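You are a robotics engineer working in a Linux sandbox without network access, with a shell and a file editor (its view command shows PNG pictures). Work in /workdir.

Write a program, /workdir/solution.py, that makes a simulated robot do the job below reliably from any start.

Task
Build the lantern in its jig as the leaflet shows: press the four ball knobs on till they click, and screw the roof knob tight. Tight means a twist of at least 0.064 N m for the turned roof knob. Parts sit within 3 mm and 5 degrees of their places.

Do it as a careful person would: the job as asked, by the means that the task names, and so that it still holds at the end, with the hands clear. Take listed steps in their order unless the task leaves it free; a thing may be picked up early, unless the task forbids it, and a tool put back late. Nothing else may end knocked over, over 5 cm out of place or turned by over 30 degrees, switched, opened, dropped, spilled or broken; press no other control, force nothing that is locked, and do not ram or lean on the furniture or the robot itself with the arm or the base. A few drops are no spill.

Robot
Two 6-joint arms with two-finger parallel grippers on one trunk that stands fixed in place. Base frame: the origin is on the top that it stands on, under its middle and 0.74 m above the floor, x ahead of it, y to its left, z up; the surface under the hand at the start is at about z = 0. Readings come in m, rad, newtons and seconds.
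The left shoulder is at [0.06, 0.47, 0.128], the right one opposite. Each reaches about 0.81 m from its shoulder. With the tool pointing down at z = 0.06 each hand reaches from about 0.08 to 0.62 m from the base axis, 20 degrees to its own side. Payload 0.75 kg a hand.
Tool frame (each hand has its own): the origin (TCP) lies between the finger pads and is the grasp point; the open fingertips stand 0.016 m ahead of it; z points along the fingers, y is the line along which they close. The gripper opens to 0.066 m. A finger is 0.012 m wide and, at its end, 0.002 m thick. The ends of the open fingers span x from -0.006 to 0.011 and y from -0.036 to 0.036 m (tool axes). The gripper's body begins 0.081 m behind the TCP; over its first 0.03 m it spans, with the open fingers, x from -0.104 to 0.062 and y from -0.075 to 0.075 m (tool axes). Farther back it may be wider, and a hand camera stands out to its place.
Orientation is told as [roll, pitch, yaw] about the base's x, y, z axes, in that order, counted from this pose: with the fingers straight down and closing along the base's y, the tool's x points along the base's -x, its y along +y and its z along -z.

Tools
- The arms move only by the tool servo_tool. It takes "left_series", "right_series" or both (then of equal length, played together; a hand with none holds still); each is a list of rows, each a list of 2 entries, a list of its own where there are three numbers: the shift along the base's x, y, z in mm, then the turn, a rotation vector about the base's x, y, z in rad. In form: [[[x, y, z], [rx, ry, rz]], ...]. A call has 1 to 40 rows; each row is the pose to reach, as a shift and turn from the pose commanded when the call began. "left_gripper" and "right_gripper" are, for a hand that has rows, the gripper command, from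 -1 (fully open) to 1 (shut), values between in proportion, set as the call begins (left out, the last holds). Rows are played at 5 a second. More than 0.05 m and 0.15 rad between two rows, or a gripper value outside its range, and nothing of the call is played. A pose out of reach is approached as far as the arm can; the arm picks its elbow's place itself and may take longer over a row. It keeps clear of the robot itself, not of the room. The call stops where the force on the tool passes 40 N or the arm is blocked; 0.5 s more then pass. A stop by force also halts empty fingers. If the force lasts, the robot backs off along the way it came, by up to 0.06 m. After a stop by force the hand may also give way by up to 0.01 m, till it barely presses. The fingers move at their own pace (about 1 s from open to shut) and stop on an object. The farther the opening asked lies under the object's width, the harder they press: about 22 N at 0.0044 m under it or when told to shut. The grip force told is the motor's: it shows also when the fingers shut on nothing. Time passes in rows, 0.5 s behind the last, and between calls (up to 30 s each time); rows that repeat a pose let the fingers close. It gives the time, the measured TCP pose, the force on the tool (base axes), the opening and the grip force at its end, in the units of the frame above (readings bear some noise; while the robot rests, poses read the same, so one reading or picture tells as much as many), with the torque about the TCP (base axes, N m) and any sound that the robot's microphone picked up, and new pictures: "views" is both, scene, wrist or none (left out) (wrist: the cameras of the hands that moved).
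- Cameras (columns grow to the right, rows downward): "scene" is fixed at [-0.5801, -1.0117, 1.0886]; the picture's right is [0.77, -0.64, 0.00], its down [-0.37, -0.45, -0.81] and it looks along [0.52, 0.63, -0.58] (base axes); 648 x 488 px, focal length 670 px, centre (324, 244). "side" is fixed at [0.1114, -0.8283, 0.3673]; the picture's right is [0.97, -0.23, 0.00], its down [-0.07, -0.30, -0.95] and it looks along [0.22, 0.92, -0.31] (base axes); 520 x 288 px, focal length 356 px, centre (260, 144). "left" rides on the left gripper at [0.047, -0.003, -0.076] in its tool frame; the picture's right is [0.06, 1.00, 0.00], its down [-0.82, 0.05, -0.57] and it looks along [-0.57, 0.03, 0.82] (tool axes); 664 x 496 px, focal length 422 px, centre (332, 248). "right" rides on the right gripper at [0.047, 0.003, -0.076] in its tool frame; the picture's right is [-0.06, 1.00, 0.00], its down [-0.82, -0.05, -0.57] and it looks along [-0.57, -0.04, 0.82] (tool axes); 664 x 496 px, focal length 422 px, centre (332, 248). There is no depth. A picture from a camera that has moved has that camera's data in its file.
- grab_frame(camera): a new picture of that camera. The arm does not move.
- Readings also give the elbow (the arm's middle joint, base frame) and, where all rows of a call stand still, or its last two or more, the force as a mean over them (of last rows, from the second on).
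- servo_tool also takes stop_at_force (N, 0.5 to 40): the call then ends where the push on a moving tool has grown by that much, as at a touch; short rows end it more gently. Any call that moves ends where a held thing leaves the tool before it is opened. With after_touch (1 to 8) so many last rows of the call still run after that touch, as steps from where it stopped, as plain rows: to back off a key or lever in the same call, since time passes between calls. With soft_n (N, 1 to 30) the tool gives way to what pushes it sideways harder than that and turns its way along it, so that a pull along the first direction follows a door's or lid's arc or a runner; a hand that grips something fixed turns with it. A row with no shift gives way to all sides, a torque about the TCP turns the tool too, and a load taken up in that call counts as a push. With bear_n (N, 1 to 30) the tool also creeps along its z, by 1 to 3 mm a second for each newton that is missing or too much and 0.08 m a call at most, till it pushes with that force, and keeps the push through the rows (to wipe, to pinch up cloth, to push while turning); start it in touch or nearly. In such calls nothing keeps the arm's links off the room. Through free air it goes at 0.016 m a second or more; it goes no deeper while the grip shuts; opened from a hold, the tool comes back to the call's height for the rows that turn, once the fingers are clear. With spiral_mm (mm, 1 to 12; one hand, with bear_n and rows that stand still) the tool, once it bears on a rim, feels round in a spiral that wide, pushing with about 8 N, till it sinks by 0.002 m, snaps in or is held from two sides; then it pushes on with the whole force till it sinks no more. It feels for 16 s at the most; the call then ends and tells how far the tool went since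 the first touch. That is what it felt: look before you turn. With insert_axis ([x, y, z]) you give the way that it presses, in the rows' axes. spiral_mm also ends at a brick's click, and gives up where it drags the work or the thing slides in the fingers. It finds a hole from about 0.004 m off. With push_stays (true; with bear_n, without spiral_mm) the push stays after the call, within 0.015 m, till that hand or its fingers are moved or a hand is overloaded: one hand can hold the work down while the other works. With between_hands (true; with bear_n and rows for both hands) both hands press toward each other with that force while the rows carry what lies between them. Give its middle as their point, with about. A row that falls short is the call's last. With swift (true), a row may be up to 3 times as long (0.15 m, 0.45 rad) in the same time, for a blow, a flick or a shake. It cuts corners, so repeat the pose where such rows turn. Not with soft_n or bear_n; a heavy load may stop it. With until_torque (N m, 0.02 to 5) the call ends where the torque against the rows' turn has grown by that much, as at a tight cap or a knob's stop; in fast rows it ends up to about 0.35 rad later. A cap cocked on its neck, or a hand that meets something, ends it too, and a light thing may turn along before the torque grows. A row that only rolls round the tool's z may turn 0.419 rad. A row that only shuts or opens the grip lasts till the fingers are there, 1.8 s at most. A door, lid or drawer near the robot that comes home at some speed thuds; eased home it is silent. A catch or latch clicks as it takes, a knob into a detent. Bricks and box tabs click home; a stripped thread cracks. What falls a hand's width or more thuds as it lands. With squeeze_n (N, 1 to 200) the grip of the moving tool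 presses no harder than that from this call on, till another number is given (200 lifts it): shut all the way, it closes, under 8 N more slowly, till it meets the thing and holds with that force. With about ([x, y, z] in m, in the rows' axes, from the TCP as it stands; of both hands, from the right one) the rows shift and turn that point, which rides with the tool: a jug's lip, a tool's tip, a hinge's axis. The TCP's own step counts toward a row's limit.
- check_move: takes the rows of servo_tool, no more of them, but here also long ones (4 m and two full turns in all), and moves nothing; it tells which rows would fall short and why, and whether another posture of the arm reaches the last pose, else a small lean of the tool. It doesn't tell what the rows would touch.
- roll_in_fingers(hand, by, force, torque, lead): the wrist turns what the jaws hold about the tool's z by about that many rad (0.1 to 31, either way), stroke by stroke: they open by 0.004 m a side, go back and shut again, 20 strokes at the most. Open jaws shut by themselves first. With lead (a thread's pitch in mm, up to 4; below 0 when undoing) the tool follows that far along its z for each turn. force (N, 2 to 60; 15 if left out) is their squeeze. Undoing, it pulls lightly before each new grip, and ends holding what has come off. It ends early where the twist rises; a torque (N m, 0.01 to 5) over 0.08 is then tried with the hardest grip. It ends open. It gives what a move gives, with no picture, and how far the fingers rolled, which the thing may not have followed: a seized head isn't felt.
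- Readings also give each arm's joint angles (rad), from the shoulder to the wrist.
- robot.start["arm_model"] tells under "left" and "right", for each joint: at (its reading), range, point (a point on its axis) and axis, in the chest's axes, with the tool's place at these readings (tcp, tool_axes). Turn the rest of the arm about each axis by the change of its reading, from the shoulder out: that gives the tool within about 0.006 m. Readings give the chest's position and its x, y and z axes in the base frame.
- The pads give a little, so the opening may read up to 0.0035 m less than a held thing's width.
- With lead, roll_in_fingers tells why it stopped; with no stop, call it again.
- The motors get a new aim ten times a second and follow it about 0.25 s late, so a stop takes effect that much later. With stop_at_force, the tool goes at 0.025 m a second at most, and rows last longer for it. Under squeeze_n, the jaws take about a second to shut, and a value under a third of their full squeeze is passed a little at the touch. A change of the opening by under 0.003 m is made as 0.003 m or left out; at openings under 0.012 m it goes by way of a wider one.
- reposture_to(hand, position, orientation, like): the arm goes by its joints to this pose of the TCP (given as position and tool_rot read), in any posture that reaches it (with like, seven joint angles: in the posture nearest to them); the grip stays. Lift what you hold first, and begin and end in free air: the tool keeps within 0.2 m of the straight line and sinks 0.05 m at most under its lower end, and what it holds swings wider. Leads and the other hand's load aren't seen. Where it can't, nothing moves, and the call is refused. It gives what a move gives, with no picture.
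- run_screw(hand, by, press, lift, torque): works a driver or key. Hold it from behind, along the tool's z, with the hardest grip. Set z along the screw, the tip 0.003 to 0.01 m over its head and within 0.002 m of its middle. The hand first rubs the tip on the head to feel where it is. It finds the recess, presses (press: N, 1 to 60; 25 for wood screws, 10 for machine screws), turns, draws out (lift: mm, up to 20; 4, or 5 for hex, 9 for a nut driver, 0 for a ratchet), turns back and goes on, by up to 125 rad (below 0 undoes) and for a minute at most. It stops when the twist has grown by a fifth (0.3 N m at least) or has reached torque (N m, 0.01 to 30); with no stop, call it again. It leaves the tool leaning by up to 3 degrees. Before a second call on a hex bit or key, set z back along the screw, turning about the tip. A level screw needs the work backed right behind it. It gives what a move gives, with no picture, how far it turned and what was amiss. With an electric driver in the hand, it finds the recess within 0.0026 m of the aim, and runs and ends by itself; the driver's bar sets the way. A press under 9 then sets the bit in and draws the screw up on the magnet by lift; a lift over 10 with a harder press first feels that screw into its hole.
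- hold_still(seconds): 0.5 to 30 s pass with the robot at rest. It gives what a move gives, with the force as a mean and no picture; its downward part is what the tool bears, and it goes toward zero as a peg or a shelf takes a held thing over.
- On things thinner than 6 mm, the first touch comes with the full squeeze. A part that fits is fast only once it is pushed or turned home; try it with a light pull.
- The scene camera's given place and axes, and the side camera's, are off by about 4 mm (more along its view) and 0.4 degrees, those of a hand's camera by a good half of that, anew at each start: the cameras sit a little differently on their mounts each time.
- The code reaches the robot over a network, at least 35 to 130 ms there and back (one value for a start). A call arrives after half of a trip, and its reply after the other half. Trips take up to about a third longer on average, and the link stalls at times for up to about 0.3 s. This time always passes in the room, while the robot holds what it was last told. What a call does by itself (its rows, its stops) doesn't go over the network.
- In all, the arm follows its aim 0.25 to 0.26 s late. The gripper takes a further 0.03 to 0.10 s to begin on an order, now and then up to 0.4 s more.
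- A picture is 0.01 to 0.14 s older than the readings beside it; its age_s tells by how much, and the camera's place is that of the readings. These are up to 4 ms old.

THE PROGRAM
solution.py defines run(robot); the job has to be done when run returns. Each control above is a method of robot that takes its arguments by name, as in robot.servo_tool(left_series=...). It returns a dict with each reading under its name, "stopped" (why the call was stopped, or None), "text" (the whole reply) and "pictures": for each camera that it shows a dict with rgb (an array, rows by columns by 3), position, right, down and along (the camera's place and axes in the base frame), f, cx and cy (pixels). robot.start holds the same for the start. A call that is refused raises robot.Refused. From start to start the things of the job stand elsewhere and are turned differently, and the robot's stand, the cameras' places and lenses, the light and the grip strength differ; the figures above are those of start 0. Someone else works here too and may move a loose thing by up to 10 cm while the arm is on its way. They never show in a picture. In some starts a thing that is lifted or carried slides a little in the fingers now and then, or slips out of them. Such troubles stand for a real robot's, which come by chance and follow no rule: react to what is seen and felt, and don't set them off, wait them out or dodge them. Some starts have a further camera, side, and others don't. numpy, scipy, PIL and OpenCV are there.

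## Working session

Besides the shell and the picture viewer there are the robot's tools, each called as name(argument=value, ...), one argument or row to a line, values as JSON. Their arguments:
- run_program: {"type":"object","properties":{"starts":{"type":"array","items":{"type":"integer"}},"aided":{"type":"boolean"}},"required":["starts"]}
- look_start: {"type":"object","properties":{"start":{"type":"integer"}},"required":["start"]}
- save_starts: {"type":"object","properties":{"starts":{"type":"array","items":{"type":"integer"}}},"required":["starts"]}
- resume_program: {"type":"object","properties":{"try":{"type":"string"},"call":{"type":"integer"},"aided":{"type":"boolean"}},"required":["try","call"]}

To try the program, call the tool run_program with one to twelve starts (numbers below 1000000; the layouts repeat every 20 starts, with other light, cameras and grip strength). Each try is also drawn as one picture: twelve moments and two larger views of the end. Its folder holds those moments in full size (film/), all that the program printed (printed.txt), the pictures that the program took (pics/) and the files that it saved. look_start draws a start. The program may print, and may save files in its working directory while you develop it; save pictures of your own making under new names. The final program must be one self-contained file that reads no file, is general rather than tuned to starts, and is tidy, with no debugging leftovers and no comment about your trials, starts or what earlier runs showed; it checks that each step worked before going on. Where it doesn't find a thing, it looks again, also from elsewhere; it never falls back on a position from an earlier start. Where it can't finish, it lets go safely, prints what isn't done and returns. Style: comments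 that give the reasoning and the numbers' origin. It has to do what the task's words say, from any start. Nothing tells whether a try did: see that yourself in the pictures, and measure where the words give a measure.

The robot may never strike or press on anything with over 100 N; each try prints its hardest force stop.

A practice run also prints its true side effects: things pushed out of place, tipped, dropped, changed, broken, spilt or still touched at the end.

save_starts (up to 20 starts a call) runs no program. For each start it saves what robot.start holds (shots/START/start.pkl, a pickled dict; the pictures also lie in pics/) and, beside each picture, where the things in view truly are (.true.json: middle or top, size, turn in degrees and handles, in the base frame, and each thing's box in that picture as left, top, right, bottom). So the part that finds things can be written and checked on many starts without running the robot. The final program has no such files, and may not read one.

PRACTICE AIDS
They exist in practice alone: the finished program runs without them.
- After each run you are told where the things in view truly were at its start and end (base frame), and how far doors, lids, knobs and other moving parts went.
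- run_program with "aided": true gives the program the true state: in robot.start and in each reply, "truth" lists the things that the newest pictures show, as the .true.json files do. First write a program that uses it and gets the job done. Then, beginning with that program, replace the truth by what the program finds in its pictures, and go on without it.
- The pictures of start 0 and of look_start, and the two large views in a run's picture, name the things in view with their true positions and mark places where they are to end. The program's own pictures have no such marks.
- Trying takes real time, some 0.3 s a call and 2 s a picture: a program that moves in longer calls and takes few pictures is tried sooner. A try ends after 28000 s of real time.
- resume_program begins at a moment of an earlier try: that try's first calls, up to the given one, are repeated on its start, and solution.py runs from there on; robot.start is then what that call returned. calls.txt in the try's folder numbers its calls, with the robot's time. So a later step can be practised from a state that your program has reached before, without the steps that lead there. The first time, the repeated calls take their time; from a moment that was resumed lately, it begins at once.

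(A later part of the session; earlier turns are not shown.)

```bash
cd /workdir; cat src/l_task.py | head -420
```

```text
# ---------------------------------------------------------------- handling parts

# How a part may lie otherwise than expected between the fingers (tool axes, about the pads):
# as it was gripped, and after it has slid.
IN_HAND = spread((1.0, 0.4, 1.0), (1.0, 2.5, 1.2))
SLID = spread((7, 0.6, 7), (1.5, 6, 1.5))

BITE = 1.3                  # mm that a part has to be seen inside its joint to count as entered
TIGHT = 0.064               # N m
SHORT_STROKE = 20 * DEG     # to either side; on a longer one, slipping fingers wander off the knob


class Builder(Surveyor):
    def fetch(self, part, seat, depth, leans=LEANS):
        """Grips the part so that it can be set on the seat. Returns the plan for that."""
        width = GRIPS[part.name][0] * MM
        for _ in range(6):
            if not part.found:
                self.search(part)
            plan = plan_grip(self.world, part, seat, 0 if part.built else LIFT, depth, leans)
            if (plan is None or plan.cost > 8) and leans is LEANS and self.resettle(part, seat, depth):
                continue
            if plan is None:
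                raise Trouble(f"no hand reaches both the {part.name} and its place")
            arm, grip = plan.arm, plan.pick @ plan.grip
            note('FETCH', part.name, arm.name, 'lean %.0f cost %.1f' % (np.arcsin(plan.grip[0, 2]) / DEG, plan.cost), apply(plan.grip, PAD) / MM, part.T[:2, 3] / MM, seat[:2, 3] / MM)  #dev
            if self.approach(arm, part, grip, min(OPEN, width + 20 * MM)):
                self.grip(arm, 0)
                note('  gripped %.1f' % (arm.width / MM), difference(arm.T, part.T @ grip) / spread(1, 1))  #dev
                if holds(arm, part):
                    self.take_hold(arm, part)
                    return plan
                self.grip(arm, width + 20 * MM)
                self.glide(arm, arm.T @ offset(z=-50))
            self.search(part)
        raise Trouble(f"the fingers do not get hold of the {part.name}")

    def resettle(self, part, seat, depth):
        """Moves a fallen part to where it is easier to take. False if there is no such place."""
        halt = plan_halt(self.world, part, seat, depth, self.random) if tilt_of(part.T) > 10 * DEG else None
        if halt is None:
            return False
        note('HALT', halt[:3, 3] / MM, halt[:3, 2] * 10)  #dev
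        plan = self.fetch(part, halt, LIFT, ALL_LEANS)
        self.glide(plan.arm, offset(z=LIFT) @ plan.arm.T, 8 * MM)
        part.source = halt @ plan.place @ inverse(plan.pick)
        self.put_down(plan.arm)
        self.search(part, part.middle)
        return True

    def approach(self, arm, part, grip, width):
        """Brings the open fingers round the part, looking twice on the way. False if it is gone."""
        postures = arm.joints(np.array([part.T @ grip @ offset(z=-back) for back in (50, 0)]))

        def there():
            if part.loose:
                return self.locate(part, [arm], [STANDING])
            # It is known from many pictures, and this camera sees a panel only edge on.
            return self.locate(part, [arm], [spread(0.2, 0.2)], 0.25 if part.shape.dark else 0.5)

        self.travel(arm, postures[0], postures[1:], **opening(arm, max(width, 46 * MM)))
        if not there():
            return False
        self.glide(arm, part.T @ grip @ offset(z=-22), **opening(arm, width))
        self.settle(arm, part.T @ grip @ offset(z=-22), PAD, spread(2.5, 1.5), 3)
        self.glide(arm, part.T @ grip, 8 * MM)
        if not there():
            self.glide(arm, arm.T @ offset(z=-50))
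            return False
        self.settle(arm, part.T @ grip, PAD, spread(0.9, 1), 6)
        return True

    def take_hold(self, arm, part):
        """The fingers centre what they grip, and square it to their faces."""
        _, count, spots = GRIPS[part.name]
        local = pose(-PAD) @ inverse(arm.T) @ part.T
        across = np.round(local[1, :3]) if count <= 4 else local[1, :3]
        local = pose(rotation=turn(np.cross(local[:3, :3] @ unit(across * (1, 1, 0)), EY))) @ local
        middles = apply(local, spin(2, np.arange(4) * np.pi / 2)[:, :3, :3] @ spots[0] * MM)
        part.source, part.firm = part.source if part.built else part.T, False
        part.put(shifted(local, PAD - EY * middles[norm(middles).argmin(), 1]), IN_HAND, arm, pose(PAD))
        arm.held = part

    def measure(self, arm, doubt, least=0.5):
        """Both cameras look at the held part and at what it is to join."""
        if not holds(arm, arm.held):
            raise Trouble(f"the {arm.held.name} has left the fingers")
        fit = self.look(self.world.other(arm), arm)
        before = arm.held.T  #dev
        found = fit.seek(arm.held, [IN_HAND * doubt, IN_HAND, SLID], least)
        told('measure', fit, arm.held, before)  #dev
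        return found

    def find_in_hand(self, arm, watch):
        """A pose in the fingers is believed if it is the expected one, or is seen from two sides."""
        part = arm.held
        likely = [part.local]
        pad = pose(apply(inverse(part.local), PAD))
        for least in 0.62, 0.62, 0.6, 0.55, 0.5:
            watch()
            part.put(likely[0], IN_HAND, arm, pose(PAD))
            if self.measure(arm, 0.05, least):
                if any((abs(difference(part.local @ pad, other @ pad)) < 2.5 * IN_HAND).all() for other in likely):
                    return
                likely.append(part.local)
        raise Trouble(f"the {part.name} is not seen in the fingers")

    def offer(self, arm, joint, seat):
        """Sets the held part's foot into the joint."""
        part, used = arm.held, []
        foot = joint.spots.mean(0)

        def mouth():
            return offset(z=joint.depth) @ seat()

        def gaps():
            return (apply(part.T, joint.spots) - apply(mouth(), joint.spots)) / MM

        def watch():
            self.watch(self.world.other(arm), part, joint.mates, apply(mouth(), joint.spots), used)

        def hover():
            # The last millimetres are the shoulder's alone: it is about level with the joint, so
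            # the foot goes nearly straight down, and friction holds the other joints where they are.
            q = arm.joints(mouth() @ inverse(part.local))
            down = np.eye(6)[1] * MM / -arm.chain.jacobian(q, apply(mouth(), foot))[2, 1]
            return arm.tool(q - 3.5 * down), apply(part.local, foot), down

        self.find_in_hand(arm, watch)
        T, point, _ = hover()
        self.settle(arm, offset(z=joint.over - 3.5) @ T, point, spread((1.2, 1.2, 5), 0.8), 5)
        self.glide(arm, offset(z=1) @ T, 6 * MM)
        for attempt in range(12):
            if attempt % 3 == 0:
                watch()
            if not self.measure(arm, 0.2 if attempt else 0.05):
                self.find_in_hand(arm, watch)
            T, point, down = hover()
            self.settle(arm, T, point, joint.tolerance, 14)
            start, above, slack = arm.q, gaps()[:, 2].mean(), 0
            for push in range(4, 20, 3):
                self.lean(arm, start + (above + push) * down)
                sunk = -gaps()[:, 2].mean()
                note('  peck %.1f' % push, gaps().mean(0), (arm.q - start) * 1e3)  #dev
                if sunk < -1:
                    # Still in the air: what was pushed so far went into friction.
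                    slack = push - sunk - 2
                    if abs(gaps()[:, :2]).max() > 1.5:
                        break
                # Each millimetre by which the foot stays behind presses with about 1 N.
                elif sunk > np.clip(joint.depth - 2, 2, 7) or push - sunk > slack + 5.5:
                    break
            self.world.shake()
            # Arm and pads give by a few millimetres, so only the pictures can tell.
            if sunk > BITE and self.measure(arm, 0.5):
                note('  gaps', gaps().ravel())  #dev
                if gaps()[:, 2].max() < -BITE and abs(gaps()[:, :2]).max() < 2.8:
                    return
            self.follow(arm, np.linspace(arm.q, start - down, 4)[1:])
            self.world.shake()
        raise Trouble(f"the {part.name} does not go in")

    def lean(self, arm, q):
        """Aims the shoulder alone at q, from wherever it is aimed now."""
        aim = arm.chain.joints(arm.command)
        aim[1] = arm.rest_for(q)[1] + LEAD[1]
        self.play({arm: [arm.chain.tool(aim)] * 2})

    def bear(self, arm, T, point, before, force):
        """Stays at T, while the downward force through a point of the tool frame changes."""
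        q = arm.joints(T)
        forces = np.linspace(before, force, 3 + int(abs(force - before) / 3))[1:]
        self.follow(arm, np.tile(q, (len(forces), 1)), -np.outer(forces, arm.chain.jacobian(q, apply(T, point))[2]))

    def carry(self, arm, seat, height):
        """Lifts the held part and brings it to so many mm over the seat."""
        home = seat @ inverse(arm.held.local)
        way = [offset(z=z) @ home for z in np.linspace(height, 0, 2 + int(height / 60))] + [home @ offset(z=-50)]
        postures = arm.joints(np.array(way))
        self.travel(arm, postures[0], postures[1:])
        arm.claim = postures

    def lower(self, arm, joint, seat):
        """Takes the part down its joint and bears on it lightly."""
        part = arm.held

        def above():
            return (part.T[2, 3] - seat()[2, 3]) / MM

        for height in [*np.arange(above() - 18, 15, -50), 0]:
            self.glide(arm, offset(z=height) @ seat() @ inverse(part.local), 7 * MM)
            note('  stage', difference(part.T, offset(z=height) @ seat()) / spread(1, 1))  #dev
            if above() > height + 9:
                raise Trouble(f"the {part.name} sticks")
        aim = shifted(seat() @ inverse(part.local), 0.6 * (seat() - part.T)[:3, 3] * (1, 1, 0))
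        self.bear(arm, aim, apply(part.local, joint.spots.mean(0)), 0, 2)
        note('  lowered', difference(part.T, seat()) / spread(1, 1))  #dev

    def click_on(self, ball):
        """A ball slides between the pads at about the force at which it clicks. So the fingertips
        press on its top, 10 mm apart, which keeps them centred on it."""
        plan = plan_grip(self.world, ball, ball.T, 15, 15)
        if plan is None:
            raise Trouble("no hand can press on the ball knob")
        arm, grip = plan.arm, plan.pick @ plan.grip
        radius, height, _ = ball.shape.spheres[0]
        # If the hand leans, the ball goes under the lower half of the tips' edge.
        tips = np.array([3.1 - 2 * np.clip(3 * grip[2, 0], -1, 1), 0, 16]) * MM
        grip = shifted(grip, (height + np.sqrt(radius**2 - (5 * MM)**2)) * EZ - apply(grip, tips))
        if not self.approach(arm, ball, offset(z=4) @ grip, 36 * MM):
            raise Trouble("the ball knob is not seen on its dowel")
        self.grip(arm, 10 * MM)
        touch, before = ball.T @ grip, 0
        self.glide(arm, touch)
        for force in 6, 13, 17, 21, 25, 29:
            self.bear(arm, touch, tips, before, force)
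            before = force
            note('  pressed', arm.name, 'lean %.0f' % (np.arccos(-grip[2, 2]) / DEG), force, 'w %.1f' % (arm.width / MM), difference(arm.T, touch) / spread(1, 1))  #dev
            # Tips that are 6 mm down have slid off.
            if self.clicked or arm.T[2, 3] < touch[2, 3] - 6 * MM:
                break
        self.bear(arm, touch, tips, before, 3)
        self.grip(arm, 36 * MM)
        self.glide(arm, touch @ offset(z=-40))
        ball.loosen(spread((0.3, 0.3, 1), 0))
        if not self.clicked:
            raise Trouble("the ball knob has not clicked")

    @property
    def clicked(self):
        return self.sounds.rfind("snap") > self.sounds.rfind("pop")

    def let_go(self, arm, T):
        part = arm.held
        self.grip(arm, min(OPEN, (GRIPS[part.name][0] + 10) * MM))
        arm.held, arm.claim = None, []
        part.put(T, spread(0.7, 0.8))
        self.glide(arm, arm.T @ offset(z=-50))

    def set_in(self, part, joint):
        """Takes the part to its joint and sees it home; after a mishap it goes on from where things are."""
        world, turned = self.world, pose()

        def seat():
            return joint.seat() @ turned

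        for _ in range(4):
            try:
                if not part.arm:
                    plan = self.fetch(part, joint.seat(), joint.depth + joint.over)
                    turned = plan.place @ inverse(plan.pick)
                    if not part.built:
                        self.glide(part.arm, offset(z=LIFT) @ part.arm.T, 8 * MM)
                arm = part.arm
                if part.built:
                    turned = spin(2, yaw_of(inverse(joint.seat()) @ part.T))
                else:
                    self.carry(arm, seat(), joint.depth + joint.over)
                    self.sounds = ""
                    self.offer(arm, joint, seat)
                    part.joint = joint.name
                self.lower(arm, joint, seat)
                if part is world.knob:
                    self.start_thread(arm)
                self.let_go(arm, seat())
                if part in world.balls:
                    self.check(part, seat)
                    self.click_on(part)
                self.check(part, seat)
                part.firm = True
                return
            except Trouble as trouble:
                note('MISHAP', trouble)  #dev
                print(f"Setback with the {part.name}: {trouble}.")
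                self.recover(part, joint, seat)
        raise Trouble(f"the {part.name} does not get into its place")

    def check(self, part, seat):
        self.world.shake()
        if not self.locate(part, self.world.arms, ASTRAY[:1], 0.6):
            self.search(part)
        error = difference(part.T @ pose(part.shape.centre), seat() @ pose(part.shape.centre))
        note('PLACED', part.name, error / spread(1, 1))  #dev
        if norm(error[:3]) > 2.5 * MM or norm(error[3:]) > 4 * DEG:
            raise Trouble(f"it is {norm(error[:3]) / MM:.1f} mm and {norm(error[3:]) / DEG:.0f} degrees off its place")

    def recover(self, part, joint, seat):
        """Leaves the part either in the fingers and clear of its joint, or seen wherever it lies."""
        arm = part.arm
        if arm:
            self.grip(arm, 0)
        if arm and holds(arm, part):
            if not (part.built and self.clicked):
                rise = seat()[2, 3] / MM + joint.depth + joint.over - part.T[2, 3] / MM
                self.glide(arm, offset(z=max(rise, 0) if len(arm.claim) else LIFT) @ arm.T, 8 * MM)
                part.joint = None
        elif arm:
            over_joint = norm((part.T - seat())[:2, 3]) < 5 * MM
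            part.joint = joint.name if over_joint else None
            fell_at = part.middle
            self.let_go(arm, seat() if over_joint else part.source)
            self.draw_back(arm)
            self.search(part, fell_at)
        self.world.shake()

    def sweep(self, arm, axis, grip, end, force=0.0):
        """Circles the hand about the upright axis to that angle, bearing down on it."""
        start = yaw_of(inverse(axis) @ arm.T @ inverse(grip))
        angles = start + (end - start) * eased(3 + int(abs(end - start) / 0.135))
        postures = arm.joints(axis @ spin(2, angles) @ grip)
        return self.follow(arm, postures, np.array([-force * arm.chain.jacobian(q, axis[:3, 3])[2] for q in postures]))

    def start_thread(self, arm):
        """Turns the knob as far as the grip in which it came allows, so that it stays on."""
        knob = arm.held
        axis, grip = pose(knob.T[:3, 3]) @ spin(2, yaw_of(knob.T)), inverse(knob.local)
        angles = np.arange(0, -120, -4) * DEG
        tools = axis @ spin(2, angles) @ grip
        q = arm.joints(np.array([tools, tools @ offset(z=-50)]))
        reach = np.argmin(np.r_[(arm.chain.allows(q) & (q[..., 2] > 30 * DEG)).all(0), False])
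        if reach > 1 and self.draw_back(self.world.other(arm)):
            self.sweep(arm, axis, grip, angles[reach - 1], 2)

    def screw(self):
        """Runs the knob down with a grip so light that it slips on a knob that is home. Then come
        short firm strokes, with the fingers closing along the way in which the arm is softest."""
        world, knob, roof = self.world, self.world.knob, self.world.roof

        def to_go():
            return (inverse(roof.T) @ knob.T)[2, 3] / MM - KNOB_HOME

        def axis():
            return pose(apply(roof.T, (KNOB_HOME + max(to_go(), 0)) * MM * EZ))

        def take(angle, squeeze):
            self.sweep(arm, axis(), grip, angle)
            world.shake()
            roof.loosen(spread((0.4, 0.4, 0.1), (0.3, 0.3, 1)))
            if not self.locate(knob, world.arms, [spread(0.7, 0.5), spread(2, 2)]):
                self.stand_down()
                self.search(knob)
                raise Trouble("the roof knob was lost from sight")
            self.settle(arm, axis() @ spin(2, angle) @ grip, PAD, spread((1, 1, 1.5), 1.5), 4)
            self.grip(arm, 0, squeeze_n=squeeze)

        def twist_at(angle):
            reply = self.sweep(arm, axis(), grip, angle, 1.5)
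            truth = self.robot.grab_frame(camera='scene').get('truth', []) if 'truth' in self.robot.start and to_go() < 0.5 else []  #dev
            note('STROKE h %.2f to %.0f w %.1f twist %.3f' % (to_go(), angle / DEG, arm.width / MM, np.dot(reply[arm.name + '_moment'], arm.reading[:3, 2]) / arm.reading[2, 2]), reply[arm.name + '_moment'], difference(arm.T @ pose(PAD), axis() @ spin(2, angle) @ grip @ pose(PAD)) / spread(1, 1), [t['yaw'] for t in truth if 'roof' in t['name'] or 'frame' in t['name']])  #dev
            self.grip(arm, 46 * MM, squeeze_n=200)
            # Once from the whole arm and once from the last joint alone.
            return np.dot(reply[arm.name + "_moment"], EZ + arm.reading[:3, 2] / arm.reading[2, 2]) / 2

        self.assemble()                 # in case the knob has come off again
        stroke = plan_stroke(world, axis())
        if stroke is None:
            raise Trouble("no hand can turn the roof knob")
        arm, grip, reach = stroke
        note('STROKES', arm.name, 'lean %.0f reach %.0f' % (np.arccos(-grip[2, 2]) / DEG, reach / DEG))  #dev
        postures = arm.joints(axis() @ spin(2, np.linspace(-reach, reach, 8)) @ grip)
        self.travel(arm, arm.joints(axis() @ grip @ offset(z=-35)), postures, **opening(arm, 50 * MM))
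        arm.claim = postures
        self.glide(arm, axis() @ grip)
        self.sweep(arm, axis(), grip, reach)
        self.watch(world.other(arm), knob, [roof], axis()[None, :3, 3], [])
        # Twice as many strokes as the thread should take.
        for _ in range(2 + int(2 * np.pi * (STUD_TOP - KNOB_HOME) / THREAD / reach)):
            take(reach, 5)
            end = reach - 2 * np.pi * max(to_go() / THREAD - 0.1, 0.02)
            twist_at(max(end, -reach))
            if end > -reach:
                break
        twists = []
        # Fingers that press with 17 N slip at about 0.13 N m, which spares the thread. Friction in
        # the wrist falsifies a single reading by up to 0.05 N m, so three count together.
        while len(twists) < 4 or np.mean(twists[-3:]) < 1.25 * TIGHT or to_go() > 0.3:
            if len(twists) == 14:
                raise Trouble("the roof knob does not get tight")
            take(SHORT_STROKE, min(17 + len(twists), 25))
            twists.append(twist_at(-SHORT_STROKE))
        self.sweep(arm, axis(), grip, 0)
        self.glide(arm, arm.T @ offset(z=-50))
        arm.claim = []

    def square_up(self):
        """Tightening turns the lantern within its play in the jig, which takes the posts up to 3 mm
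        from their places. It is turned back by the roof's neck, so that the thread feels nothing."""
        world, roof = self.world, self.world.roof

        def twist():
            world.shake()
            world.loosen_together([part for part in world.parts if part.built], 0, 0.7)
            roof.loosen(spread((0.4, 0.4, 0.1), (0.3, 0.3, 1)))
            self.look(*world.arms)
            note('TWIST', np.array([wrap(yaw_of(inverse(world.jig.T) @ p.T), np.pi / 2) / DEG for p in (world.base, world.frame, roof)]), (inverse(world.jig.T) @ world.frame.T)[:2, 3] / MM, [t['yaw'] for t in self.robot.grab_frame(camera='scene').get('truth', []) if 'roof' in t['name'] or 'frame' in t['name']])  #dev
            return wrap(yaw_of(inverse(world.jig.T) @ world.frame.T), np.pi / 2)

        if abs(twist()) < 0.7 * DEG:
            return
        plan = plan_grip(world, roof, roof.T, 0, 0)
        if plan is None or not self.approach(plan.arm, roof, plan.pick @ plan.grip, 50 * MM):
            raise Trouble("no hand gets at the roof to turn the lantern straight")
        arm, grip = plan.arm, plan.pick @ plan.grip
        self.watch(world.other(arm), world.frame, [world.jig], world.frame.middle[None], [])
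        axis = pose(np.r_[world.jig.T[:2, 3], roof.T[2, 3]])
        axis = axis @ spin(2, yaw_of(roof.T) - wrap(yaw_of(inverse(world.jig.T) @ roof.T), np.pi / 2))
        self.grip(arm, 0)
        # The roof has about 1.5 degrees of play in the frame.
        for angle in np.arange(2, 7) * DEG:
            self.sweep(arm, axis, grip, angle)
            if twist() > 0.3 * DEG:
                break
        self.sweep(arm, axis, grip, 0)
        self.grip(arm, 50 * MM)
        self.glide(arm, arm.T @ offset(z=-60))
        if abs(twist()) > 1.5 * DEG:
            raise Trouble("the lantern stands askew in its jig")
```

```bash
cd /workdir; cat src/l_task.py | tail -n +421
```

```text
    def build_next(self):
        """Of the first step that is not complete, the hardest joint goes first, while there is
        most room and most choice."""
        world = self.world
        parts, joints = next(step for step in assembly(world) if not all(part.done for part in step[0]))
        for part, joint in itertools.product(parts, joints):
            if part.joint == joint.name and not part.done:
                return self.set_in(part, joint)
        joints = [joint for joint in joints if all(part.joint != joint.name for part in parts)]
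        parts = [part for part in parts if not part.built]
        for part in parts:
            if not part.found:
                self.search(part)
        plans = [[plan_grip(world, part, joint.seat(), LIFT, joint.depth + joint.over) for joint in joints]
                 for part in parts]
        costs = np.array([[plan.cost if plan else 99 for plan in row] for row in plans])
        i, j = max(zip(*linear_sum_assignment(costs**2)), key=lambda pair: costs[pair] % 99)
        return self.set_in(parts[i], joints[j])

    def assemble(self):
        while not all(part.done for part in self.world.parts):
            checkpoint(self, sum(part.done for part in self.world.parts) + 1)  #dev
            self.build_next()
        checkpoint(self, 18)  #dev

    def put_down(self, arm):
        """Leaves the held part in its joint or else on its source, bearing down till it rests there."""
        part = arm.held
        if not part.built:
            home, middle = part.source @ inverse(part.local), apply(part.local, part.shape.centre)
            self.carry(arm, part.source, LIFT)
            self.settle(arm, offset(z=20) @ home, middle, spread(1, 1))
            self.glide(arm, home, 5 * MM)
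            self.bear(arm, home, middle, 0, 2)
        self.let_go(arm, part.T)

    def stand_down(self):
        """Empties both hands and draws them back. A part that cannot be put back is not dropped."""
        world = self.world
        for arm in sorted(world.arms, key=lambda arm: arm.width):
            with contextlib.suppress(Trouble):
                if arm.held:
                    self.put_down(arm)
                elif Space(world).gap(moved(arm.T, both_fingers(arm.width))) < MARGIN:
                    self.grip(arm, min(arm.width + 14 * MM, OPEN), squeeze_n=200)
                    self.glide(arm, arm.T @ offset(z=-40))
            arm.claim = []
        # Twice, as one may be in the other's way.
        for arm in world.arms * 2:
            with contextlib.suppress(Trouble):
                self.draw_back(arm)


def holds(arm, part):
    """The pads give by up to 3.5 mm, and a thin part touches where the fingers' faces recede."""
    width = GRIPS[part.name][0] * MM
    return max(width - 6 * MM, 0.6 * MM) < arm.width < width + 2 * MM


def run(robot):
    builder = Builder(robot)
    steps = [builder.find_station, builder.find_parts, builder.assemble, builder.screw, builder.square_up]
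    steps = steps[2 * builder.world.candle.found:]  #dev
    for _ in range(5):
        try:
            while steps:
                steps[0]()
                del steps[0]
            print("The lantern is built, and its roof knob is tight.")
            note('DONE')  #dev
            return
        except Trouble as trouble:
            note('FAIL', trouble)  #dev
            print(f"Setback: {trouble}.")
        finally:
            builder.stand_down()
    missing = collections.Counter(part.name for part in builder.world.parts if not part.done)
    undone = [f"{count} x {name} not built in" for name, count in missing.items()]
    undone.append("roof knob not tightened" if builder.screw in steps else "lantern not straight in its jig")
    print(f"Not done: {', '.join(undone)}.")
```

```bash
cd /workdir; cat src/h_plan.py src/k_look.py
```

```text
# ---------------------------------------------------------------- planning

FAR = 40 * MM           # gaps wider than this are all alike
MARGIN = 16 * MM        # kept in fast moves, in which the hand strays by up to about 10 mm


def rows_needed(arm, a, b):
    """Rows from posture a to b: a row may take 50 mm and 0.15 rad, and these keep a reserve."""
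    tools = arm.tool(np.linspace(a, b, 9))
    steps = np.array([difference(*pair) for pair in zip(tools[1:], tools)])
    return 8 * max(norm(steps[:, :3]).max() / (44 * MM), norm(steps[:, 3:]).max() / 0.135, abs(b - a).max() / 1.6)


class Space:
    """What one arm has to keep clear of, as things stand now."""

    def __init__(self, world, arm=None, ignore=()):
        self.things = [(body.middle, inverse(body.T), body.shape) for body in world.bodies
                       if not body.arm and body not in ignore]
        if arm:
            other = world.other(arm)
            self.arm, self.carried, self.clutter = arm, arm.carried(), world.clutter
            self.other = np.vstack([np.r_[other.spheres(q), moved(other.tool(q), other.carried()[1::3])]
                                    for q in [other.q, *other.claim]])

    def gap(self, spheres, bench=True):
        """The narrowest gap of each set of spheres."""
        points, radii = spheres[..., :3].reshape(-1, 3), spheres[..., 3].ravel()
        distance = np.minimum(points[:, 2] if bench else np.inf, radii + FAR)
        for middle, back, shape in self.things:
            near = np.flatnonzero(norm(points - middle) < shape.radius + distance)
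            if len(near):
                beyond = abs(apply(back, points[near])[:, None] - shape.boxes[:, 0]) - shape.boxes[:, 1]
                signed = norm(np.maximum(beyond, 0)) + np.minimum(beyond.max(-1), 0)
                distance[near] = np.minimum(distance[near], signed.min(1))
        return (distance - radii).reshape(spheres.shape[:-1]).min(-1)

    def other_gap(self, spheres):
        """The same for the other arm, which gets a wider berth."""
        points, centres = spheres[..., :3], self.other[:, :3]
        squares = dot(points, points)[..., None] - 2 * points @ centres.T + dot(centres, centres)
        return ((np.sqrt(abs(squares)) - self.other[:, 3]).min(-1) - spheres[..., 3]).min(-1) - 15 * MM

    def spheres(self, q):
        return np.concatenate([self.arm.spheres(q), moved(self.arm.tool(q), self.carried)], -2)

    def clearance(self, q):
        spheres = self.spheres(q)
        return np.min([self.gap(spheres), self.other_gap(spheres), self.clutter.gap(spheres)], 0)

    def route(self, goal, random, tries=300):
        """Postures that lead to the goal by straight lines in joint space, or None."""
        arm = self.arm
        ends = np.array([arm.q, goal])
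        end_gaps = self.clearance(ends) - 1.5 * MM

        def free(a, b):
            # An end that is close to something may be left or neared at a slant.
            path = np.linspace(a, b, 3 + int(norm(b - a) / 0.035))
            need = np.minimum((end_gaps + 0.06 * norm(path[:, None] - ends)).min(1), MARGIN)
            return (arm.chain.outreach(path).min() > 0.08
                    and all((self.clearance(path[k::3]) > need[k::3]).all() for k in range(3)))

        def raised(q, height):
            straight = arm.joints(shifted(arm.tool(q), height * EZ))
            if arm.chain.allows(straight) and norm(straight - q) < 1:
                return straight
            return np.clip(q + height / 0.5 * np.array([0, -1, 0, 0, 0, 0]), arm.chain.low, arm.chain.high)

        def shortened(path):
            out, i = [], 0
            while i < len(path) - 1:
                i = next(j for j in range(len(path) - 1, i, -1) if j == i + 1 or free(path[i], path[j]))
                out.append(path[i])
            return out

        if free(*ends):
            return [goal]
        # Grow a tree of paths from each end, first straight up and then at random, till they meet.
        trees = [[ends[0]]], [[ends[1]]]
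        for attempt in range(tries):
            side = attempt % 2
            if attempt < 8:
                path, q = trees[side][0], raised(ends[side], (0.04, 0.09, 0.15, 0.22)[attempt // 2])
            else:
                q = raised(ends[0] + random.random() * (ends[1] - ends[0]), 0.15) + 0.35 * random.standard_normal(6)
                q = np.clip(q, arm.chain.low, arm.chain.high)
                path = min(trees[side], key=lambda p: norm(p[-1] - q))
                q = path[-1] + (q - path[-1]) * min(1, 0.6 / norm(q - path[-1]))
            if free(path[-1], q):
                trees[side].append(path + [q])
                others = trees[1 - side]
                meet = others[-1] if attempt < 8 else min(others, key=lambda p: norm(p[-1] - q))
                if free(q, meet[-1]):
                    return shortened((path + [q] + meet[::-1])[::1 - 2 * side])
        return None


def vantages(world, arm, points, weights, distances, elevations, random, liking=None):
    """Postures from which the arm's camera sees most of the weighted points, best first. With
    several rows of weights, it has to see some of each."""
    count = 4000
    weights = np.atleast_2d(weights).T / np.sum(weights, -1)
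    aims = points[random.choice(len(points), (count, 3), p=weights.mean(1))].mean(1)
    elevation, azimuth = random.uniform(*elevations, count) * DEG, random.uniform(-np.pi, np.pi, count)
    cameras = spin(2, azimuth) @ spin(1, np.pi / 2 + elevation) @ spin(2, random.uniform(-np.pi, np.pi, count))
    cameras[:, :3, 3] = aims - cameras[:, :3, 2] * random.uniform(*distances, (count, 1))
    cameras = cameras @ spin(0, random.uniform(-0.3, 0.15, count))
    cameras[0] = arm.camera.T
    tools = cameras @ inverse(arm.camera.local)
    postures = arm.joints(tools)
    # The hand stays above the tallest loose part, in case that has been moved unseen.
    able = arm.chain.allows(postures) & (tools[:, 2, 3] > 0.1)
    cameras, postures = cameras[able], postures[able]

    # In the picture, and not behind the open fingers, which fill its lower corners.
    local = (points - cameras[:, None, :3, 3]) @ cameras[:, :3, :3]
    across, down = np.moveaxis(local[..., :2] / np.maximum(local[..., 2:], 1e-3), -1, 0)
    framed = (abs(across) < 0.72) & (abs(down) < 0.53) & ((down < -0.3) | (abs(across) < 0.28 + 0.36 * down))
    worth = framed * np.minimum(distances[0] / norm(local), 1)
    ease = 1 / (1 + 0.25 * abs(postures - arm.q).max(1)**0.5)
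    if liking:
        ease *= liking(cameras[:, :3, 3])

    def merit(shown):
        return np.prod(shown @ weights, -1)**(1 / weights.shape[1])

    space, hidden, rated = Space(world, arm), world.occluders(without=arm), []
    space.carried = both_fingers(OPEN)
    hopes = ease * merit(worth)
    for batch in np.array_split(np.argsort(-hopes), 1 + len(hopes) // 40):
        if not len(batch) or len(rated) > 5 and hopes[batch[0]] < 1.1 * max(rated)[0]:
            break
        for i in batch[space.clearance(postures[batch]) > MARGIN + 6 * MM]:
            if hopes[i] > 0:
                worth[i, framed[i]] *= ~hidden(cameras[i, :3, 3], points[framed[i]])
                rated.append((ease[i] * merit(worth[i]), i))
    return [postures[i] for value, i in sorted(rated, reverse=True)[:8] if value > 0]


PAD = np.array([2.5, 0, 12]) * MM       # middle of the patch by which a fingertip grips

# For each part: its width between the fingers (mm), how many turns about its axis leave it the
# same, and the places (mm) where the fingers may close on it along its y.
GRIPS = {
    "candle": (48, 20, [(0, 0, 42)]),
    "post": (22, 4, [(0, 0, 94)]),
    "panel": (4, 2, [(x, 0, z) for z in (104, 108, 112) for x in (0, -12, 12, -24, 24)]),
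    "frame": (35, 4, [(0, y, 1.5) for y in (-57.5, 57.5)]),
    "ball knob": (22, 20, [(0, 0, 8.5)]),
    "roof": (32, 4, [(0, 0, 50)]),
    "roof knob": (28, 20, [(0, 0, 7.5)]),
}
LIFT = 35               # mm; enough to clear the racks
LEANS = np.arange(-60, 61, 5) * DEG
ALL_LEANS = np.arange(-150, 151, 7.5) * DEG

Plan = collections.namedtuple("Plan", "cost arm grip pick place")


def strain(arm, q):
    """Small for postures far from the stops and from a straight elbow or wrist."""
    room = np.minimum(q - arm.chain.low, arm.chain.high - q)
    return np.where(arm.chain.allows(q), np.exp(-abs(room) / (12 * DEG)) @ [0.3, 0.3, 1, 0.3, 1, 0.3]
                    + 0.1 * q[..., 3]**2, np.inf)


def grip_at(spot, lean):
    return offset(*spot) @ spin(1, lean) @ pose(rotation=DOWN) @ pose(-PAD)


def plan_grip(world, part, seat, lift, depth, leans=LEANS):
    """The best way to take the part and set it on its seat with one grip, or None. The far side of
    the jig is only within reach if the hand leans, which it may do about the line of closing.
    `grip` is the tool's pose on the part, once that is turned by `pick` and the seat by `place`."""
    width, count, spots = GRIPS[part.name]
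    turns = spin(2, np.arange(count) * 2 * np.pi / count)
    choices = list(itertools.product(spots, leans))
    grips = np.array([grip_at(*choice) for choice in choices])
    dislike = np.array([1.2 * lean**2 + norm(np.subtract(spot, spots[0]) / (40, 1e3, 10)) for spot, lean in choices])
    space, plans = Space(world, ignore=[part]), []
    for arm in world.arms:
        ends = []
        for T, rise, spare in (part.T, lift, 20), (seat, depth, 8):
            tools = T @ turns @ grips[:, None]
            q = arm.joints(np.array([tools, offset(z=rise) @ tools, tools @ offset(z=-50)]))
            ends.append((strain(arm, q).max(0), q, both_fingers(min(OPEN, (width + spare) * MM))))
        # With the elbow bent by less than about 55 degrees, fine steps scatter too much for a joint.
        ends[1][0][:] += np.exp((40 * DEG - ends[1][1][1, ..., 2]) / (12 * DEG))
        both = np.isfinite(ends[0][0].min(1) + ends[1][0].min(1))
        for cost, q, fingers in ends:
            able = np.isfinite(cost) & both[:, None]
            if able.any():
                tips, rest = moved(arm.tool(q[0, able]), fingers), arm.spheres(q[0, able])
                close, wide = space.gap(tips + (0, 0, 2 * MM, 0)) / MM, space.gap(rest) / MM
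                cost[able] += np.where((close > 1.5) & (wide > 5), 0, np.inf)
                cost[able] += np.exp(-abs(close) / 3) + 2 * np.exp(-abs(wide) / 8)
                # The clutter's map errs on the large side, so it deters but does not forbid.
                for spheres, berth in (tips[:, ::2], 3 * MM), (rest, 10 * MM), (arm.spheres(q[2, able]), 10 * MM):
                    cost[able] += np.logaddexp(0, (berth - world.clutter.gap(spheres)) / (4 * MM))
        total = dislike + ends[0][0].min(1) + ends[1][0].min(1)
        best = total.argmin()
        if np.isfinite(total[best]):
            plans.append(Plan(total[best], arm, grips[best], *(turns[cost[best].argmin()] for cost, _, _ in ends)))
    return min(plans, key=lambda plan: plan.cost, default=None)


def plan_halt(world, part, seat, depth, random):
    """For a fallen part that no single grip takes to its seat: a pose on the bench that is one
    grip away from both, or None."""
    tilts = {"candle": [0], "post": [0, 90], "ball knob": [0, 90], "roof knob": [0, 95]}.get(part.name, [])
    others = copy.copy(world)
    others.parts = [other for other in world.parts if other is not part]
    ghost, space, halts = Part(Belief(), part.name, part.shape, part.mass), Space(others), []
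    for tilt in tilts * 120:
        T = spin(2, random.uniform(-np.pi, np.pi)) @ spin(0, tilt * DEG)
        spot = np.r_[random.uniform((0.12, -0.45), (0.58, 0.5)), -apply(T, part.shape.corners)[:, 2].min()]
        ghost.put(shifted(T, spot), spread(0, 0))
        ground = moved(ghost.T, part.shape.filling) * (1, 1, 0, 1) + (0, 0, 12 * MM, 0)
        if min(space.gap(ground, bench=False), world.clutter.gap(ground)) > 15 * MM:
            second = plan_grip(others, ghost, seat, LIFT, depth)
            first = second and plan_grip(world, part, ghost.T, LIFT, LIFT, ALL_LEANS)
            if first:
                halts.append((first.cost + 2 * second.cost, ghost.T))
        if len(halts) == 8:
            break
    return min(halts, key=lambda halt: halt[0])[1] if halts else None


def plan_stroke(world, axis):
    """The arm and grip that turn a knob at `axis` farthest, and by what angle to either side.
    The roof is often too high and far for a hand that points straight down, so the wrist cannot
    simply roll: the hand leans, and circles round the knob."""
    space, strokes = Space(world, ignore=[world.knob]), []
    angles = np.arange(0, 136, 3) * DEG
    for arm, lean in itertools.product(world.arms, np.arange(-45, 46, 5) * DEG):
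        x, y, _ = axis[:3, 3] - apply(arm.foot, arm.chain.shoulder)
        grip = spin(2, np.arctan2(y, x)) @ grip_at((0, 0, 8), lean)
        q = arm.joints(axis @ spin(2, np.array([angles, -angles])) @ grip)
        good = arm.chain.allows(q) & (q[..., 2] > 32 * DEG) & (space.gap(arm.spheres(q)) > MARGIN)
        good[:, 1:] &= abs(np.diff(q, axis=1)).max(-1) < 0.3
        reach = np.r_[0, angles][np.argmin(np.r_[good.all(0), False])]
        if reach > 25 * DEG:
            strokes.append((2 * reach - 1.5 * lean**2 + 0.5 * q[0, 0, 2], arm, grip, reach))
    return max(strokes, key=lambda stroke: stroke[0])[1:] if strokes else None


# ---------------------------------------------------------------- looking round

BENCH = grid(np.arange(0.02, 0.7, 0.025), np.arange(-0.6, 0.61, 0.025), 0).reshape(-1, 3)
# Ever wider doubts about a part in a rack or a joint.
ASTRAY = [spread(0.1, 0.1), spread(2, 2), spread((3, 3, 8), 4)]


def told(tag, fit, part, before):  #dev
    note(' ', tag, part.name, fit.scores.astype(int), [len(o) for o in fit.sought], 'marks', [int(100 * agreement(v.marks)) for v in fit.views], 'by', difference(part.T, before) / spread(1, 1), *(['hand', part.belief.x[part.slot] / spread(1, 1)] if part.arm else []))  #dev
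    snap(tag, fit, fit.sought)  #dev
def surface_points(body):
    return apply(body.T, np.r_[body.shape.edges[::2, 0], body.shape.corners])


class Surveyor(Rig):
    def find_station(self):
        """The fixed camera gives the station's place roughly, and the hands' cameras confirm it."""
        state = self.world.start
        for _ in range(3):
            world, scene = self.world, state["pictures"]["scene"]
            place_station(world, station_guess(world, View(scene, world.cameras["scene"])))
            fit = world.orient({"scene": scene, **state["pictures"]})
            scores = sorted(agreement(view.marks) for view in fit.views)
            for view in fit.views:
                if view.camera.arm:
                    fit.add([(view, finger) for finger in view.camera.arm.fingers], 0.6)
            world.leaflet.pivot = leaflet_guess(world, fit.views)
            fit.add([(view, world.leaflet) for view in fit.views], 0.4)
            snap('start', fit)  #dev
            note('station', world.jig.T[:2, 3] / MM, np.array(scores) * 100)  #dev
            world.clutter.clear(world.landmarks)
            world.clutter.clear([world.leaflet])
            if scores[-2] > 0.55:
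                world.start = None  #dev
                return
            # The arms may hide too much of it.
            for arm in world.arms:
                self.draw_back(arm)
            state = {**state, **self.play({arm: [arm.command] for arm in world.arms}, views="both")}
            self.world = World(state)
        raise Trouble("the jig and the racks are nowhere to be seen")

    def look_down(self, cells, weights, side=None):
        """One picture from above, by the arm that has most to look at. Lowers the weights of the cells it shows."""
        world = self.world
        shares = [weights * (0.01 + (norm(cells - arm.chain.shoulder) < 0.68)) for arm in world.arms]
        side = np.argmax([share.sum() for share in shares]) if side is None else side
        arm = world.arms[side]
        eye = arm.camera.T[:3, 3]

        def elsewhere(eyes):
            return np.minimum(norm(eyes - eye) / 0.12, 1)

        if not self.view_from(arm, cells, shares[side], (0.32, 0.46), (50, 90), elsewhere):
            self.draw_back(world.other(arm))
            self.view_from(arm, cells, shares[side], (0.32, 0.55), (40, 90), elsewhere)
        fit = self.look(arm)
        view = fit.views[0]
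        fit.add([(view, finger) for finger in arm.fingers], 0.6)
        snap('survey', fit)  #dev
        shown = view.inside(view.project(cells), 20) & ~fit.hidden(view.T[:3, 3], cells, arm)
        weights *= 1 - 0.75 * shown * np.minimum(1, 0.42 / norm(cells - view.T[:3, 3]))**3
        return view, fit.hidden

    def survey(self, wanted, near=None, least=0):
        """Looks over the bench from ever new places until the wanted parts are found, and then at
        what seems to stand close to them."""
        world, clutter = self.world, self.world.clutter
        cells = BENCH + 12 * MM * EZ
        cells = cells[Space(world).gap(np.c_[cells, 0 * cells[:, 0]][:, None]) > 11 * MM]
        weights = 1 / (1 + (norm(cells - world.jig.middle) / 0.45)**6)
        if near is not None:
            weights = 0.02 * weights + np.exp(-(norm((cells - near)[:, :2]) / 0.12)**2)
        for count in range(24):
            if count >= least and all(part.found for part in wanted):
                break
            take_stock(world, *self.look_down(cells, weights, count % 2 if count < least else None))
        note('survey', count)  #dev
        for _ in range(4):
            weights = np.zeros(clutter.levels.shape)
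            for part in wanted:
                weights += part.loose * np.maximum(1 - norm(clutter.cells - part.T[:3, 3]) / 0.2, 0)
            weights *= (clutter.levels > 3) & (clutter.looks < 4)
            note('clutter %.0f' % weights.sum())  #dev
            if weights.sum() < 5:
                break
            take_stock(world, *self.look_down(clutter.cells[weights > 0] + 40 * MM * EZ, weights[weights > 0]))

    def find_parts(self):
        self.survey(self.world.parts, least=4)

    def watch(self, watcher, part, mates, spots, used):
        """Brings a hand's camera to where it sees the part and its mates, above all near these
        spots, from a side not yet used."""
        groups = [surface_points(part)] + ([np.vstack([surface_points(mate) for mate in mates])] if mates else [])
        points, middle = np.vstack(groups), spots.mean(0)
        weights = []
        for k, group in enumerate(groups):
            member = np.repeat(np.arange(len(groups)), [len(g) for g in groups]) == k
            near = member[:, None] * np.exp(-norm(points[:, None] - spots) / (15 * MM))
            weights.append((near / near.sum(0)).mean(1) + 0.5 * member / len(group))

        def liking(eyes):
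            bearings = unit((eyes - middle)[:, :2])
            fresh = np.prod([1 - 0.8 * (bearings @ old)**2 for old in used[-2:]], axis=0)
            if part.shape.dark:
                # A panel has to show its face, and not against the dark room behind the robot.
                fresh = fresh * (0.05 + (bearings @ part.T[:2, 1])**2) * np.where(bearings[:, 0] > 0.3, 0.5, 1)
            return fresh

        self.view_from(watcher, points, np.array(weights), (0.19, 0.32), (18, 50), liking)
        used.append(unit((watcher.camera.T[:3, 3] - middle)[:2]))

    def locate(self, part, arms, doubts, least=0.5):
        """Refines a part that stands in the room. Gives the fit, or None if these hands' cameras do not show it."""
        firm, part.firm = part.firm, False
        fit = self.look(*arms)
        part.firm = firm
        before = part.T  #dev
        found = fit.seek(part, doubts, least)
        told('locate', fit, part, before)  #dev
        return fit if found else None

    def nearest_arms(self, part):
        return sorted(self.world.arms, key=lambda arm: norm(arm.chain.shoulder - part.middle))

    def inspect(self, part, doubts):
        """The same, from up to three places chosen for it."""
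        near, far = self.nearest_arms(part)
        used = []
        for arm in near, far, near:
            self.watch(arm, part, [], part.middle[None], used)
            if self.locate(part, [arm], doubts, 0.6):
                return True
        return False

    def search(self, part, fell_at=None):
        """For a part that is not where it was thought to be, or that has left the fingers."""
        note('SEARCH', part.name)  #dev
        near = part.middle if fell_at is None else fell_at
        lodged = part.found and not part.loose
        if lodged and self.inspect(part, ASTRAY):
            return
        part.found, part.firm, part.joint = False, False, None
        if part.name in PATCHES and fell_at is None and not lodged:
            self.survey([part], near)
        if not part.found:
            self.hunt(part, near)

    def hunt(self, part, near):
        """For a part that has fallen near this point. A pose counts once a second view bears it out."""
        world, cells = self.world, BENCH + 35 * MM * EZ
        weights = 1 / (1 + (norm((cells - near)[:, :2]) / 0.1)**2)**3
        for _ in range(14):
            view, hidden = self.look_down(cells, weights)
            for T in fallen_poses(world, view, hidden, part, near)[:1]:
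                part.lay(T, FALLEN)
                part.found = True
                Fit(world.belief, world.occluders()).add([(view, part)], 0.5)
                note('LIES', part.name, part.middle / MM, 'tilt %.0f' % (tilt_of(part.T) / DEG))  #dev
                part.found = self.inspect(part, [spread(1.5, 1.5)])
                if part.found:
                    world.clutter.clear([part])
                    return self.find_top(part)
        raise Trouble(f"a {part.name} is nowhere to be seen")

    def face(self, part, point, direction):
        """A picture that shows this point of the part from about that side, or None."""
        def facing(eyes):
            return np.maximum(unit(eyes - point) @ direction, 0)**4

        for arm in self.nearest_arms(part):
            self.view_from(arm, point[None], [1], (0.17, 0.26), (20, 50), facing)
            fit = self.locate(part, [arm], [spread(0.5, 0.5)]) if facing(arm.camera.T[:3, 3]) > 0.05 else None
            if fit and not fit.hidden(arm.camera.T[:3, 3], point[None], arm)[0]:
                return fit.views[0]
        return None

    def find_top(self, part):
        """The outlines of candle and ball do not tell which way up they lie; wick and hole do."""
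        if part.name == "candle":
            for end in sorted((1, -1), key=lambda end: -end * part.T[2, 2]):
                ahead = part.shape.centre * (1 + 1.05 * end)
                view = self.face(part, apply(part.T, ahead), end * part.T[:3, 2])
                if view:
                    if (dark_spot(view, apply(part.T, ahead), 9 * MM, 0.09) is None) == (end == 1):
                        part.lay(part.T @ pose(2 * part.shape.centre) @ spin(0, np.pi), spread(1, 1))
                    break
        if part.name == "ball knob":
            radius, height, _ = part.shape.spheres[0]
            hole = -EZ
            for direction in -EX, EY, EX, -EY:
                view = self.face(part, part.middle + radius * (direction + 0.7 * EZ), direction)
                middle = apply(part.T, height * EZ)
                pixel = dark_spot(view, middle, 0.88 * radius, 0.25) if view else None
                if pixel is not None:
                    # Where the pixel's ray meets the sphere on which the hole's mouth has to lie.
                    ray, eye = unit(view.rays(pixel)), view.T[:3, 3] - middle
                    aside = (eye - (eye @ ray) * ray) / height
                    hole = unit(aside - np.sqrt(max(1 - aside @ aside, 0)) * ray)
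                    if norm(aside) < 0.6:
                        break
            part.lay(pose(middle) @ spin(2, np.arctan2(-hole[0], hole[1])) @ spin(0, np.arccos(-hole[2]))
                     @ pose(-height * EZ), spread(1, 0))
        note('TOP', part.name, part.middle / MM, part.T[:3, 2] * 10)  #dev
```

```bash
cd /workdir; for s in 135 123 127; do echo == $s; grep -E "MISHAP|FAIL|SEARCH|LIES|TOP|HALT|DROP" runs/021_start$s/log.txt | head -42; done
```

```text
== 135
46/116 DROP candle [493.2 -26.2  26.8]
48/120 MISHAP the right arm stopped: the held thing left the tool
52/131 SEARCH candle
54/135 LIES candle [490.5 -31.5  32.6] tilt 0
58/143 TOP candle [490.5 -31.4  33.1] [-0.0 -0.0 10.0]
398/831 DROP frame [ 309.3 -144.9   52.7]
400/835 MISHAP the left arm stopped: the held thing left the tool
404/847 SEARCH frame
455/962 DROP ball knob [ 389.4 -295.2  123.5]
457/965 MISHAP the right arm stopped: the held thing left the tool
461/975 SEARCH ball knob
463/979 LIES ball knob [ 345.0 -343.1    7.4] tilt 0
469/994 TOP ball knob [ 344.4 -341.0   10.4] [-5.0 -7.0 -5.1]
469/994 HALT [ 238.6 -116.3   10.5] [ 4.3 -9.0  0.0]
485/1033 SEARCH ball knob
487/1037 LIES ball knob [ 240.8 -119.4    7.1] tilt 0
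495/1056 TOP ball knob [ 242.6 -121.7   11.9] [ 4.6 -8.8 -1.2]
509/1084 STOPPED stopped in row 6 (right hand): the held thing left the tool; the commanded pose is now the measured one
509/1084 MISHAP the right arm stopped: stopped in row 6 (right hand): the held thing left the tool; the commanded pose is now the measured one
513/1093 SEARCH ball knob
515/1097 LIES ball knob [ 239.0 -101.7    8.9] tilt 0
531/1137 TOP ball knob [ 240.0 -103.4   12.0] [-9.8  1.2  1.4]
610/1280 MISHAP the ball knob does not go in
690/1404 MISHAP the ball knob does not go in
692/1407 FAIL the ball knob does not get into its place
812/1630 MISHAP the ball knob does not go in
901/1760 MISHAP the ball knob does not go in
999/1908 MISHAP the ball knob does not go in
1086/2041 MISHAP the ball knob does not go in
1088/2045 FAIL the ball knob does not get into its place
1194/2234 MISHAP the ball knob does not go in
1290/2377 MISHAP the ball knob does not go in
1376/2510 MISHAP the ball knob does not go in
1465/2644 MISHAP the ball knob does not go in
1467/2648 FAIL the ball knob does not get into its place
1582/2856 MISHAP the ball knob does not go in
1664/2978 MISHAP the ball knob does not go in
1753/3113 MISHAP the ball knob does not go in
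1841/3246 MISHAP the ball knob does not go in
1843/3249 FAIL the ball knob does not get into its place
1959/3459 MISHAP the ball knob does not go in
2044/3594 MISHAP the ball knob does not go in
== 123
25/63 DROP candle [557.5 396.0 177.0]
27/67 MISHAP the left arm stopped: the held thing left the tool
31/77 SEARCH candle
33/81 LIES candle [562.8 417.7  31.6] tilt 0
37/88 TOP candle [562.7 417.1  32.3] [-0.1 -0.0 10.0]
363/775 DROP frame [ 315.5 -130.8  127.4]
365/778 MISHAP the left arm stopped: the held thing left the tool
369/790 SEARCH frame
588/1223 SEARCH ball knob
650/1356 DROP roof [ 444.4 -202.7   32.7]
652/1361 MISHAP the right arm stopped: the held thing left the tool
656/1370 SEARCH roof
658/1375 LIES roof [ 442.1 -204.3   34.1] tilt 0
660/1380 TOP roof [ 442.5 -204.8   35.4] [-0.0  0.1 10.0]
709/1488 DROP roof knob [175.0 -82.3  29.4]
711/1492 MISHAP the left arm stopped: the held thing left the tool
735/1554 MISHAP the roof knob is not seen in the fingers
753/1607 MISHAP the roof knob is not seen in the fingers
774/1664 MISHAP the roof knob is not seen in the fingers
776/1667 FAIL the roof knob does not get into its place
779/1676 STOPPED stopped in row 8 (left hand): the force on the tool passed its limit at 45 N (the readings are from after the stop); the commanded pose is now the measured one
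813/1750 MISHAP the roof knob has left the fingers
817/1760 SEARCH roof knob
834/1801 SEARCH roof knob
836/1804 MISHAP it is 8.1 mm and 1 degrees off its place
== 127
26/56 DROP candle [521.3 180.5  70.8]
28/60 MISHAP the left arm stopped: the held thing left the tool
32/71 SEARCH candle
38/86 LIES candle [518.6 193.9  31.1] tilt 0
45/100 TOP candle [518.3 193.9  32.5] [-0.1 -0.0 10.0]
426/852 DROP frame [ 303.9 -186.7  117.1]
428/856 MISHAP the right arm stopped: the held thing left the tool
432/865 SEARCH frame
481/965 DROP ball knob [ 320.6 -194.4  143.5]
483/968 MISHAP the right arm stopped: the held thing left the tool
487/978 SEARCH ball knob
515/1090 FAIL a ball knob is nowhere to be seen
517/1099 SEARCH ball knob
735/1529 DROP roof [ 452.5 -159.0  183.7]
737/1532 MISHAP the right arm stopped: the held thing left the tool
741/1542 SEARCH roof
743/1546 LIES roof [ 407.2 -203.7   37.3] tilt 2
745/1552 TOP roof [ 407.3 -203.9   36.8] [ 0.3  0.0 10.0]
791/1654 DROP roof knob [ 433.9 -335.1   59.6]
793/1657 MISHAP the right arm stopped: the held thing left the tool
797/1666 SEARCH roof knob
799/1670 LIES roof knob [ 400.9 -344.9   15.4] tilt 95
801/1678 TOP roof knob [ 400.7 -344.4   15.1] [-9.6 -2.7 -0.8]
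```

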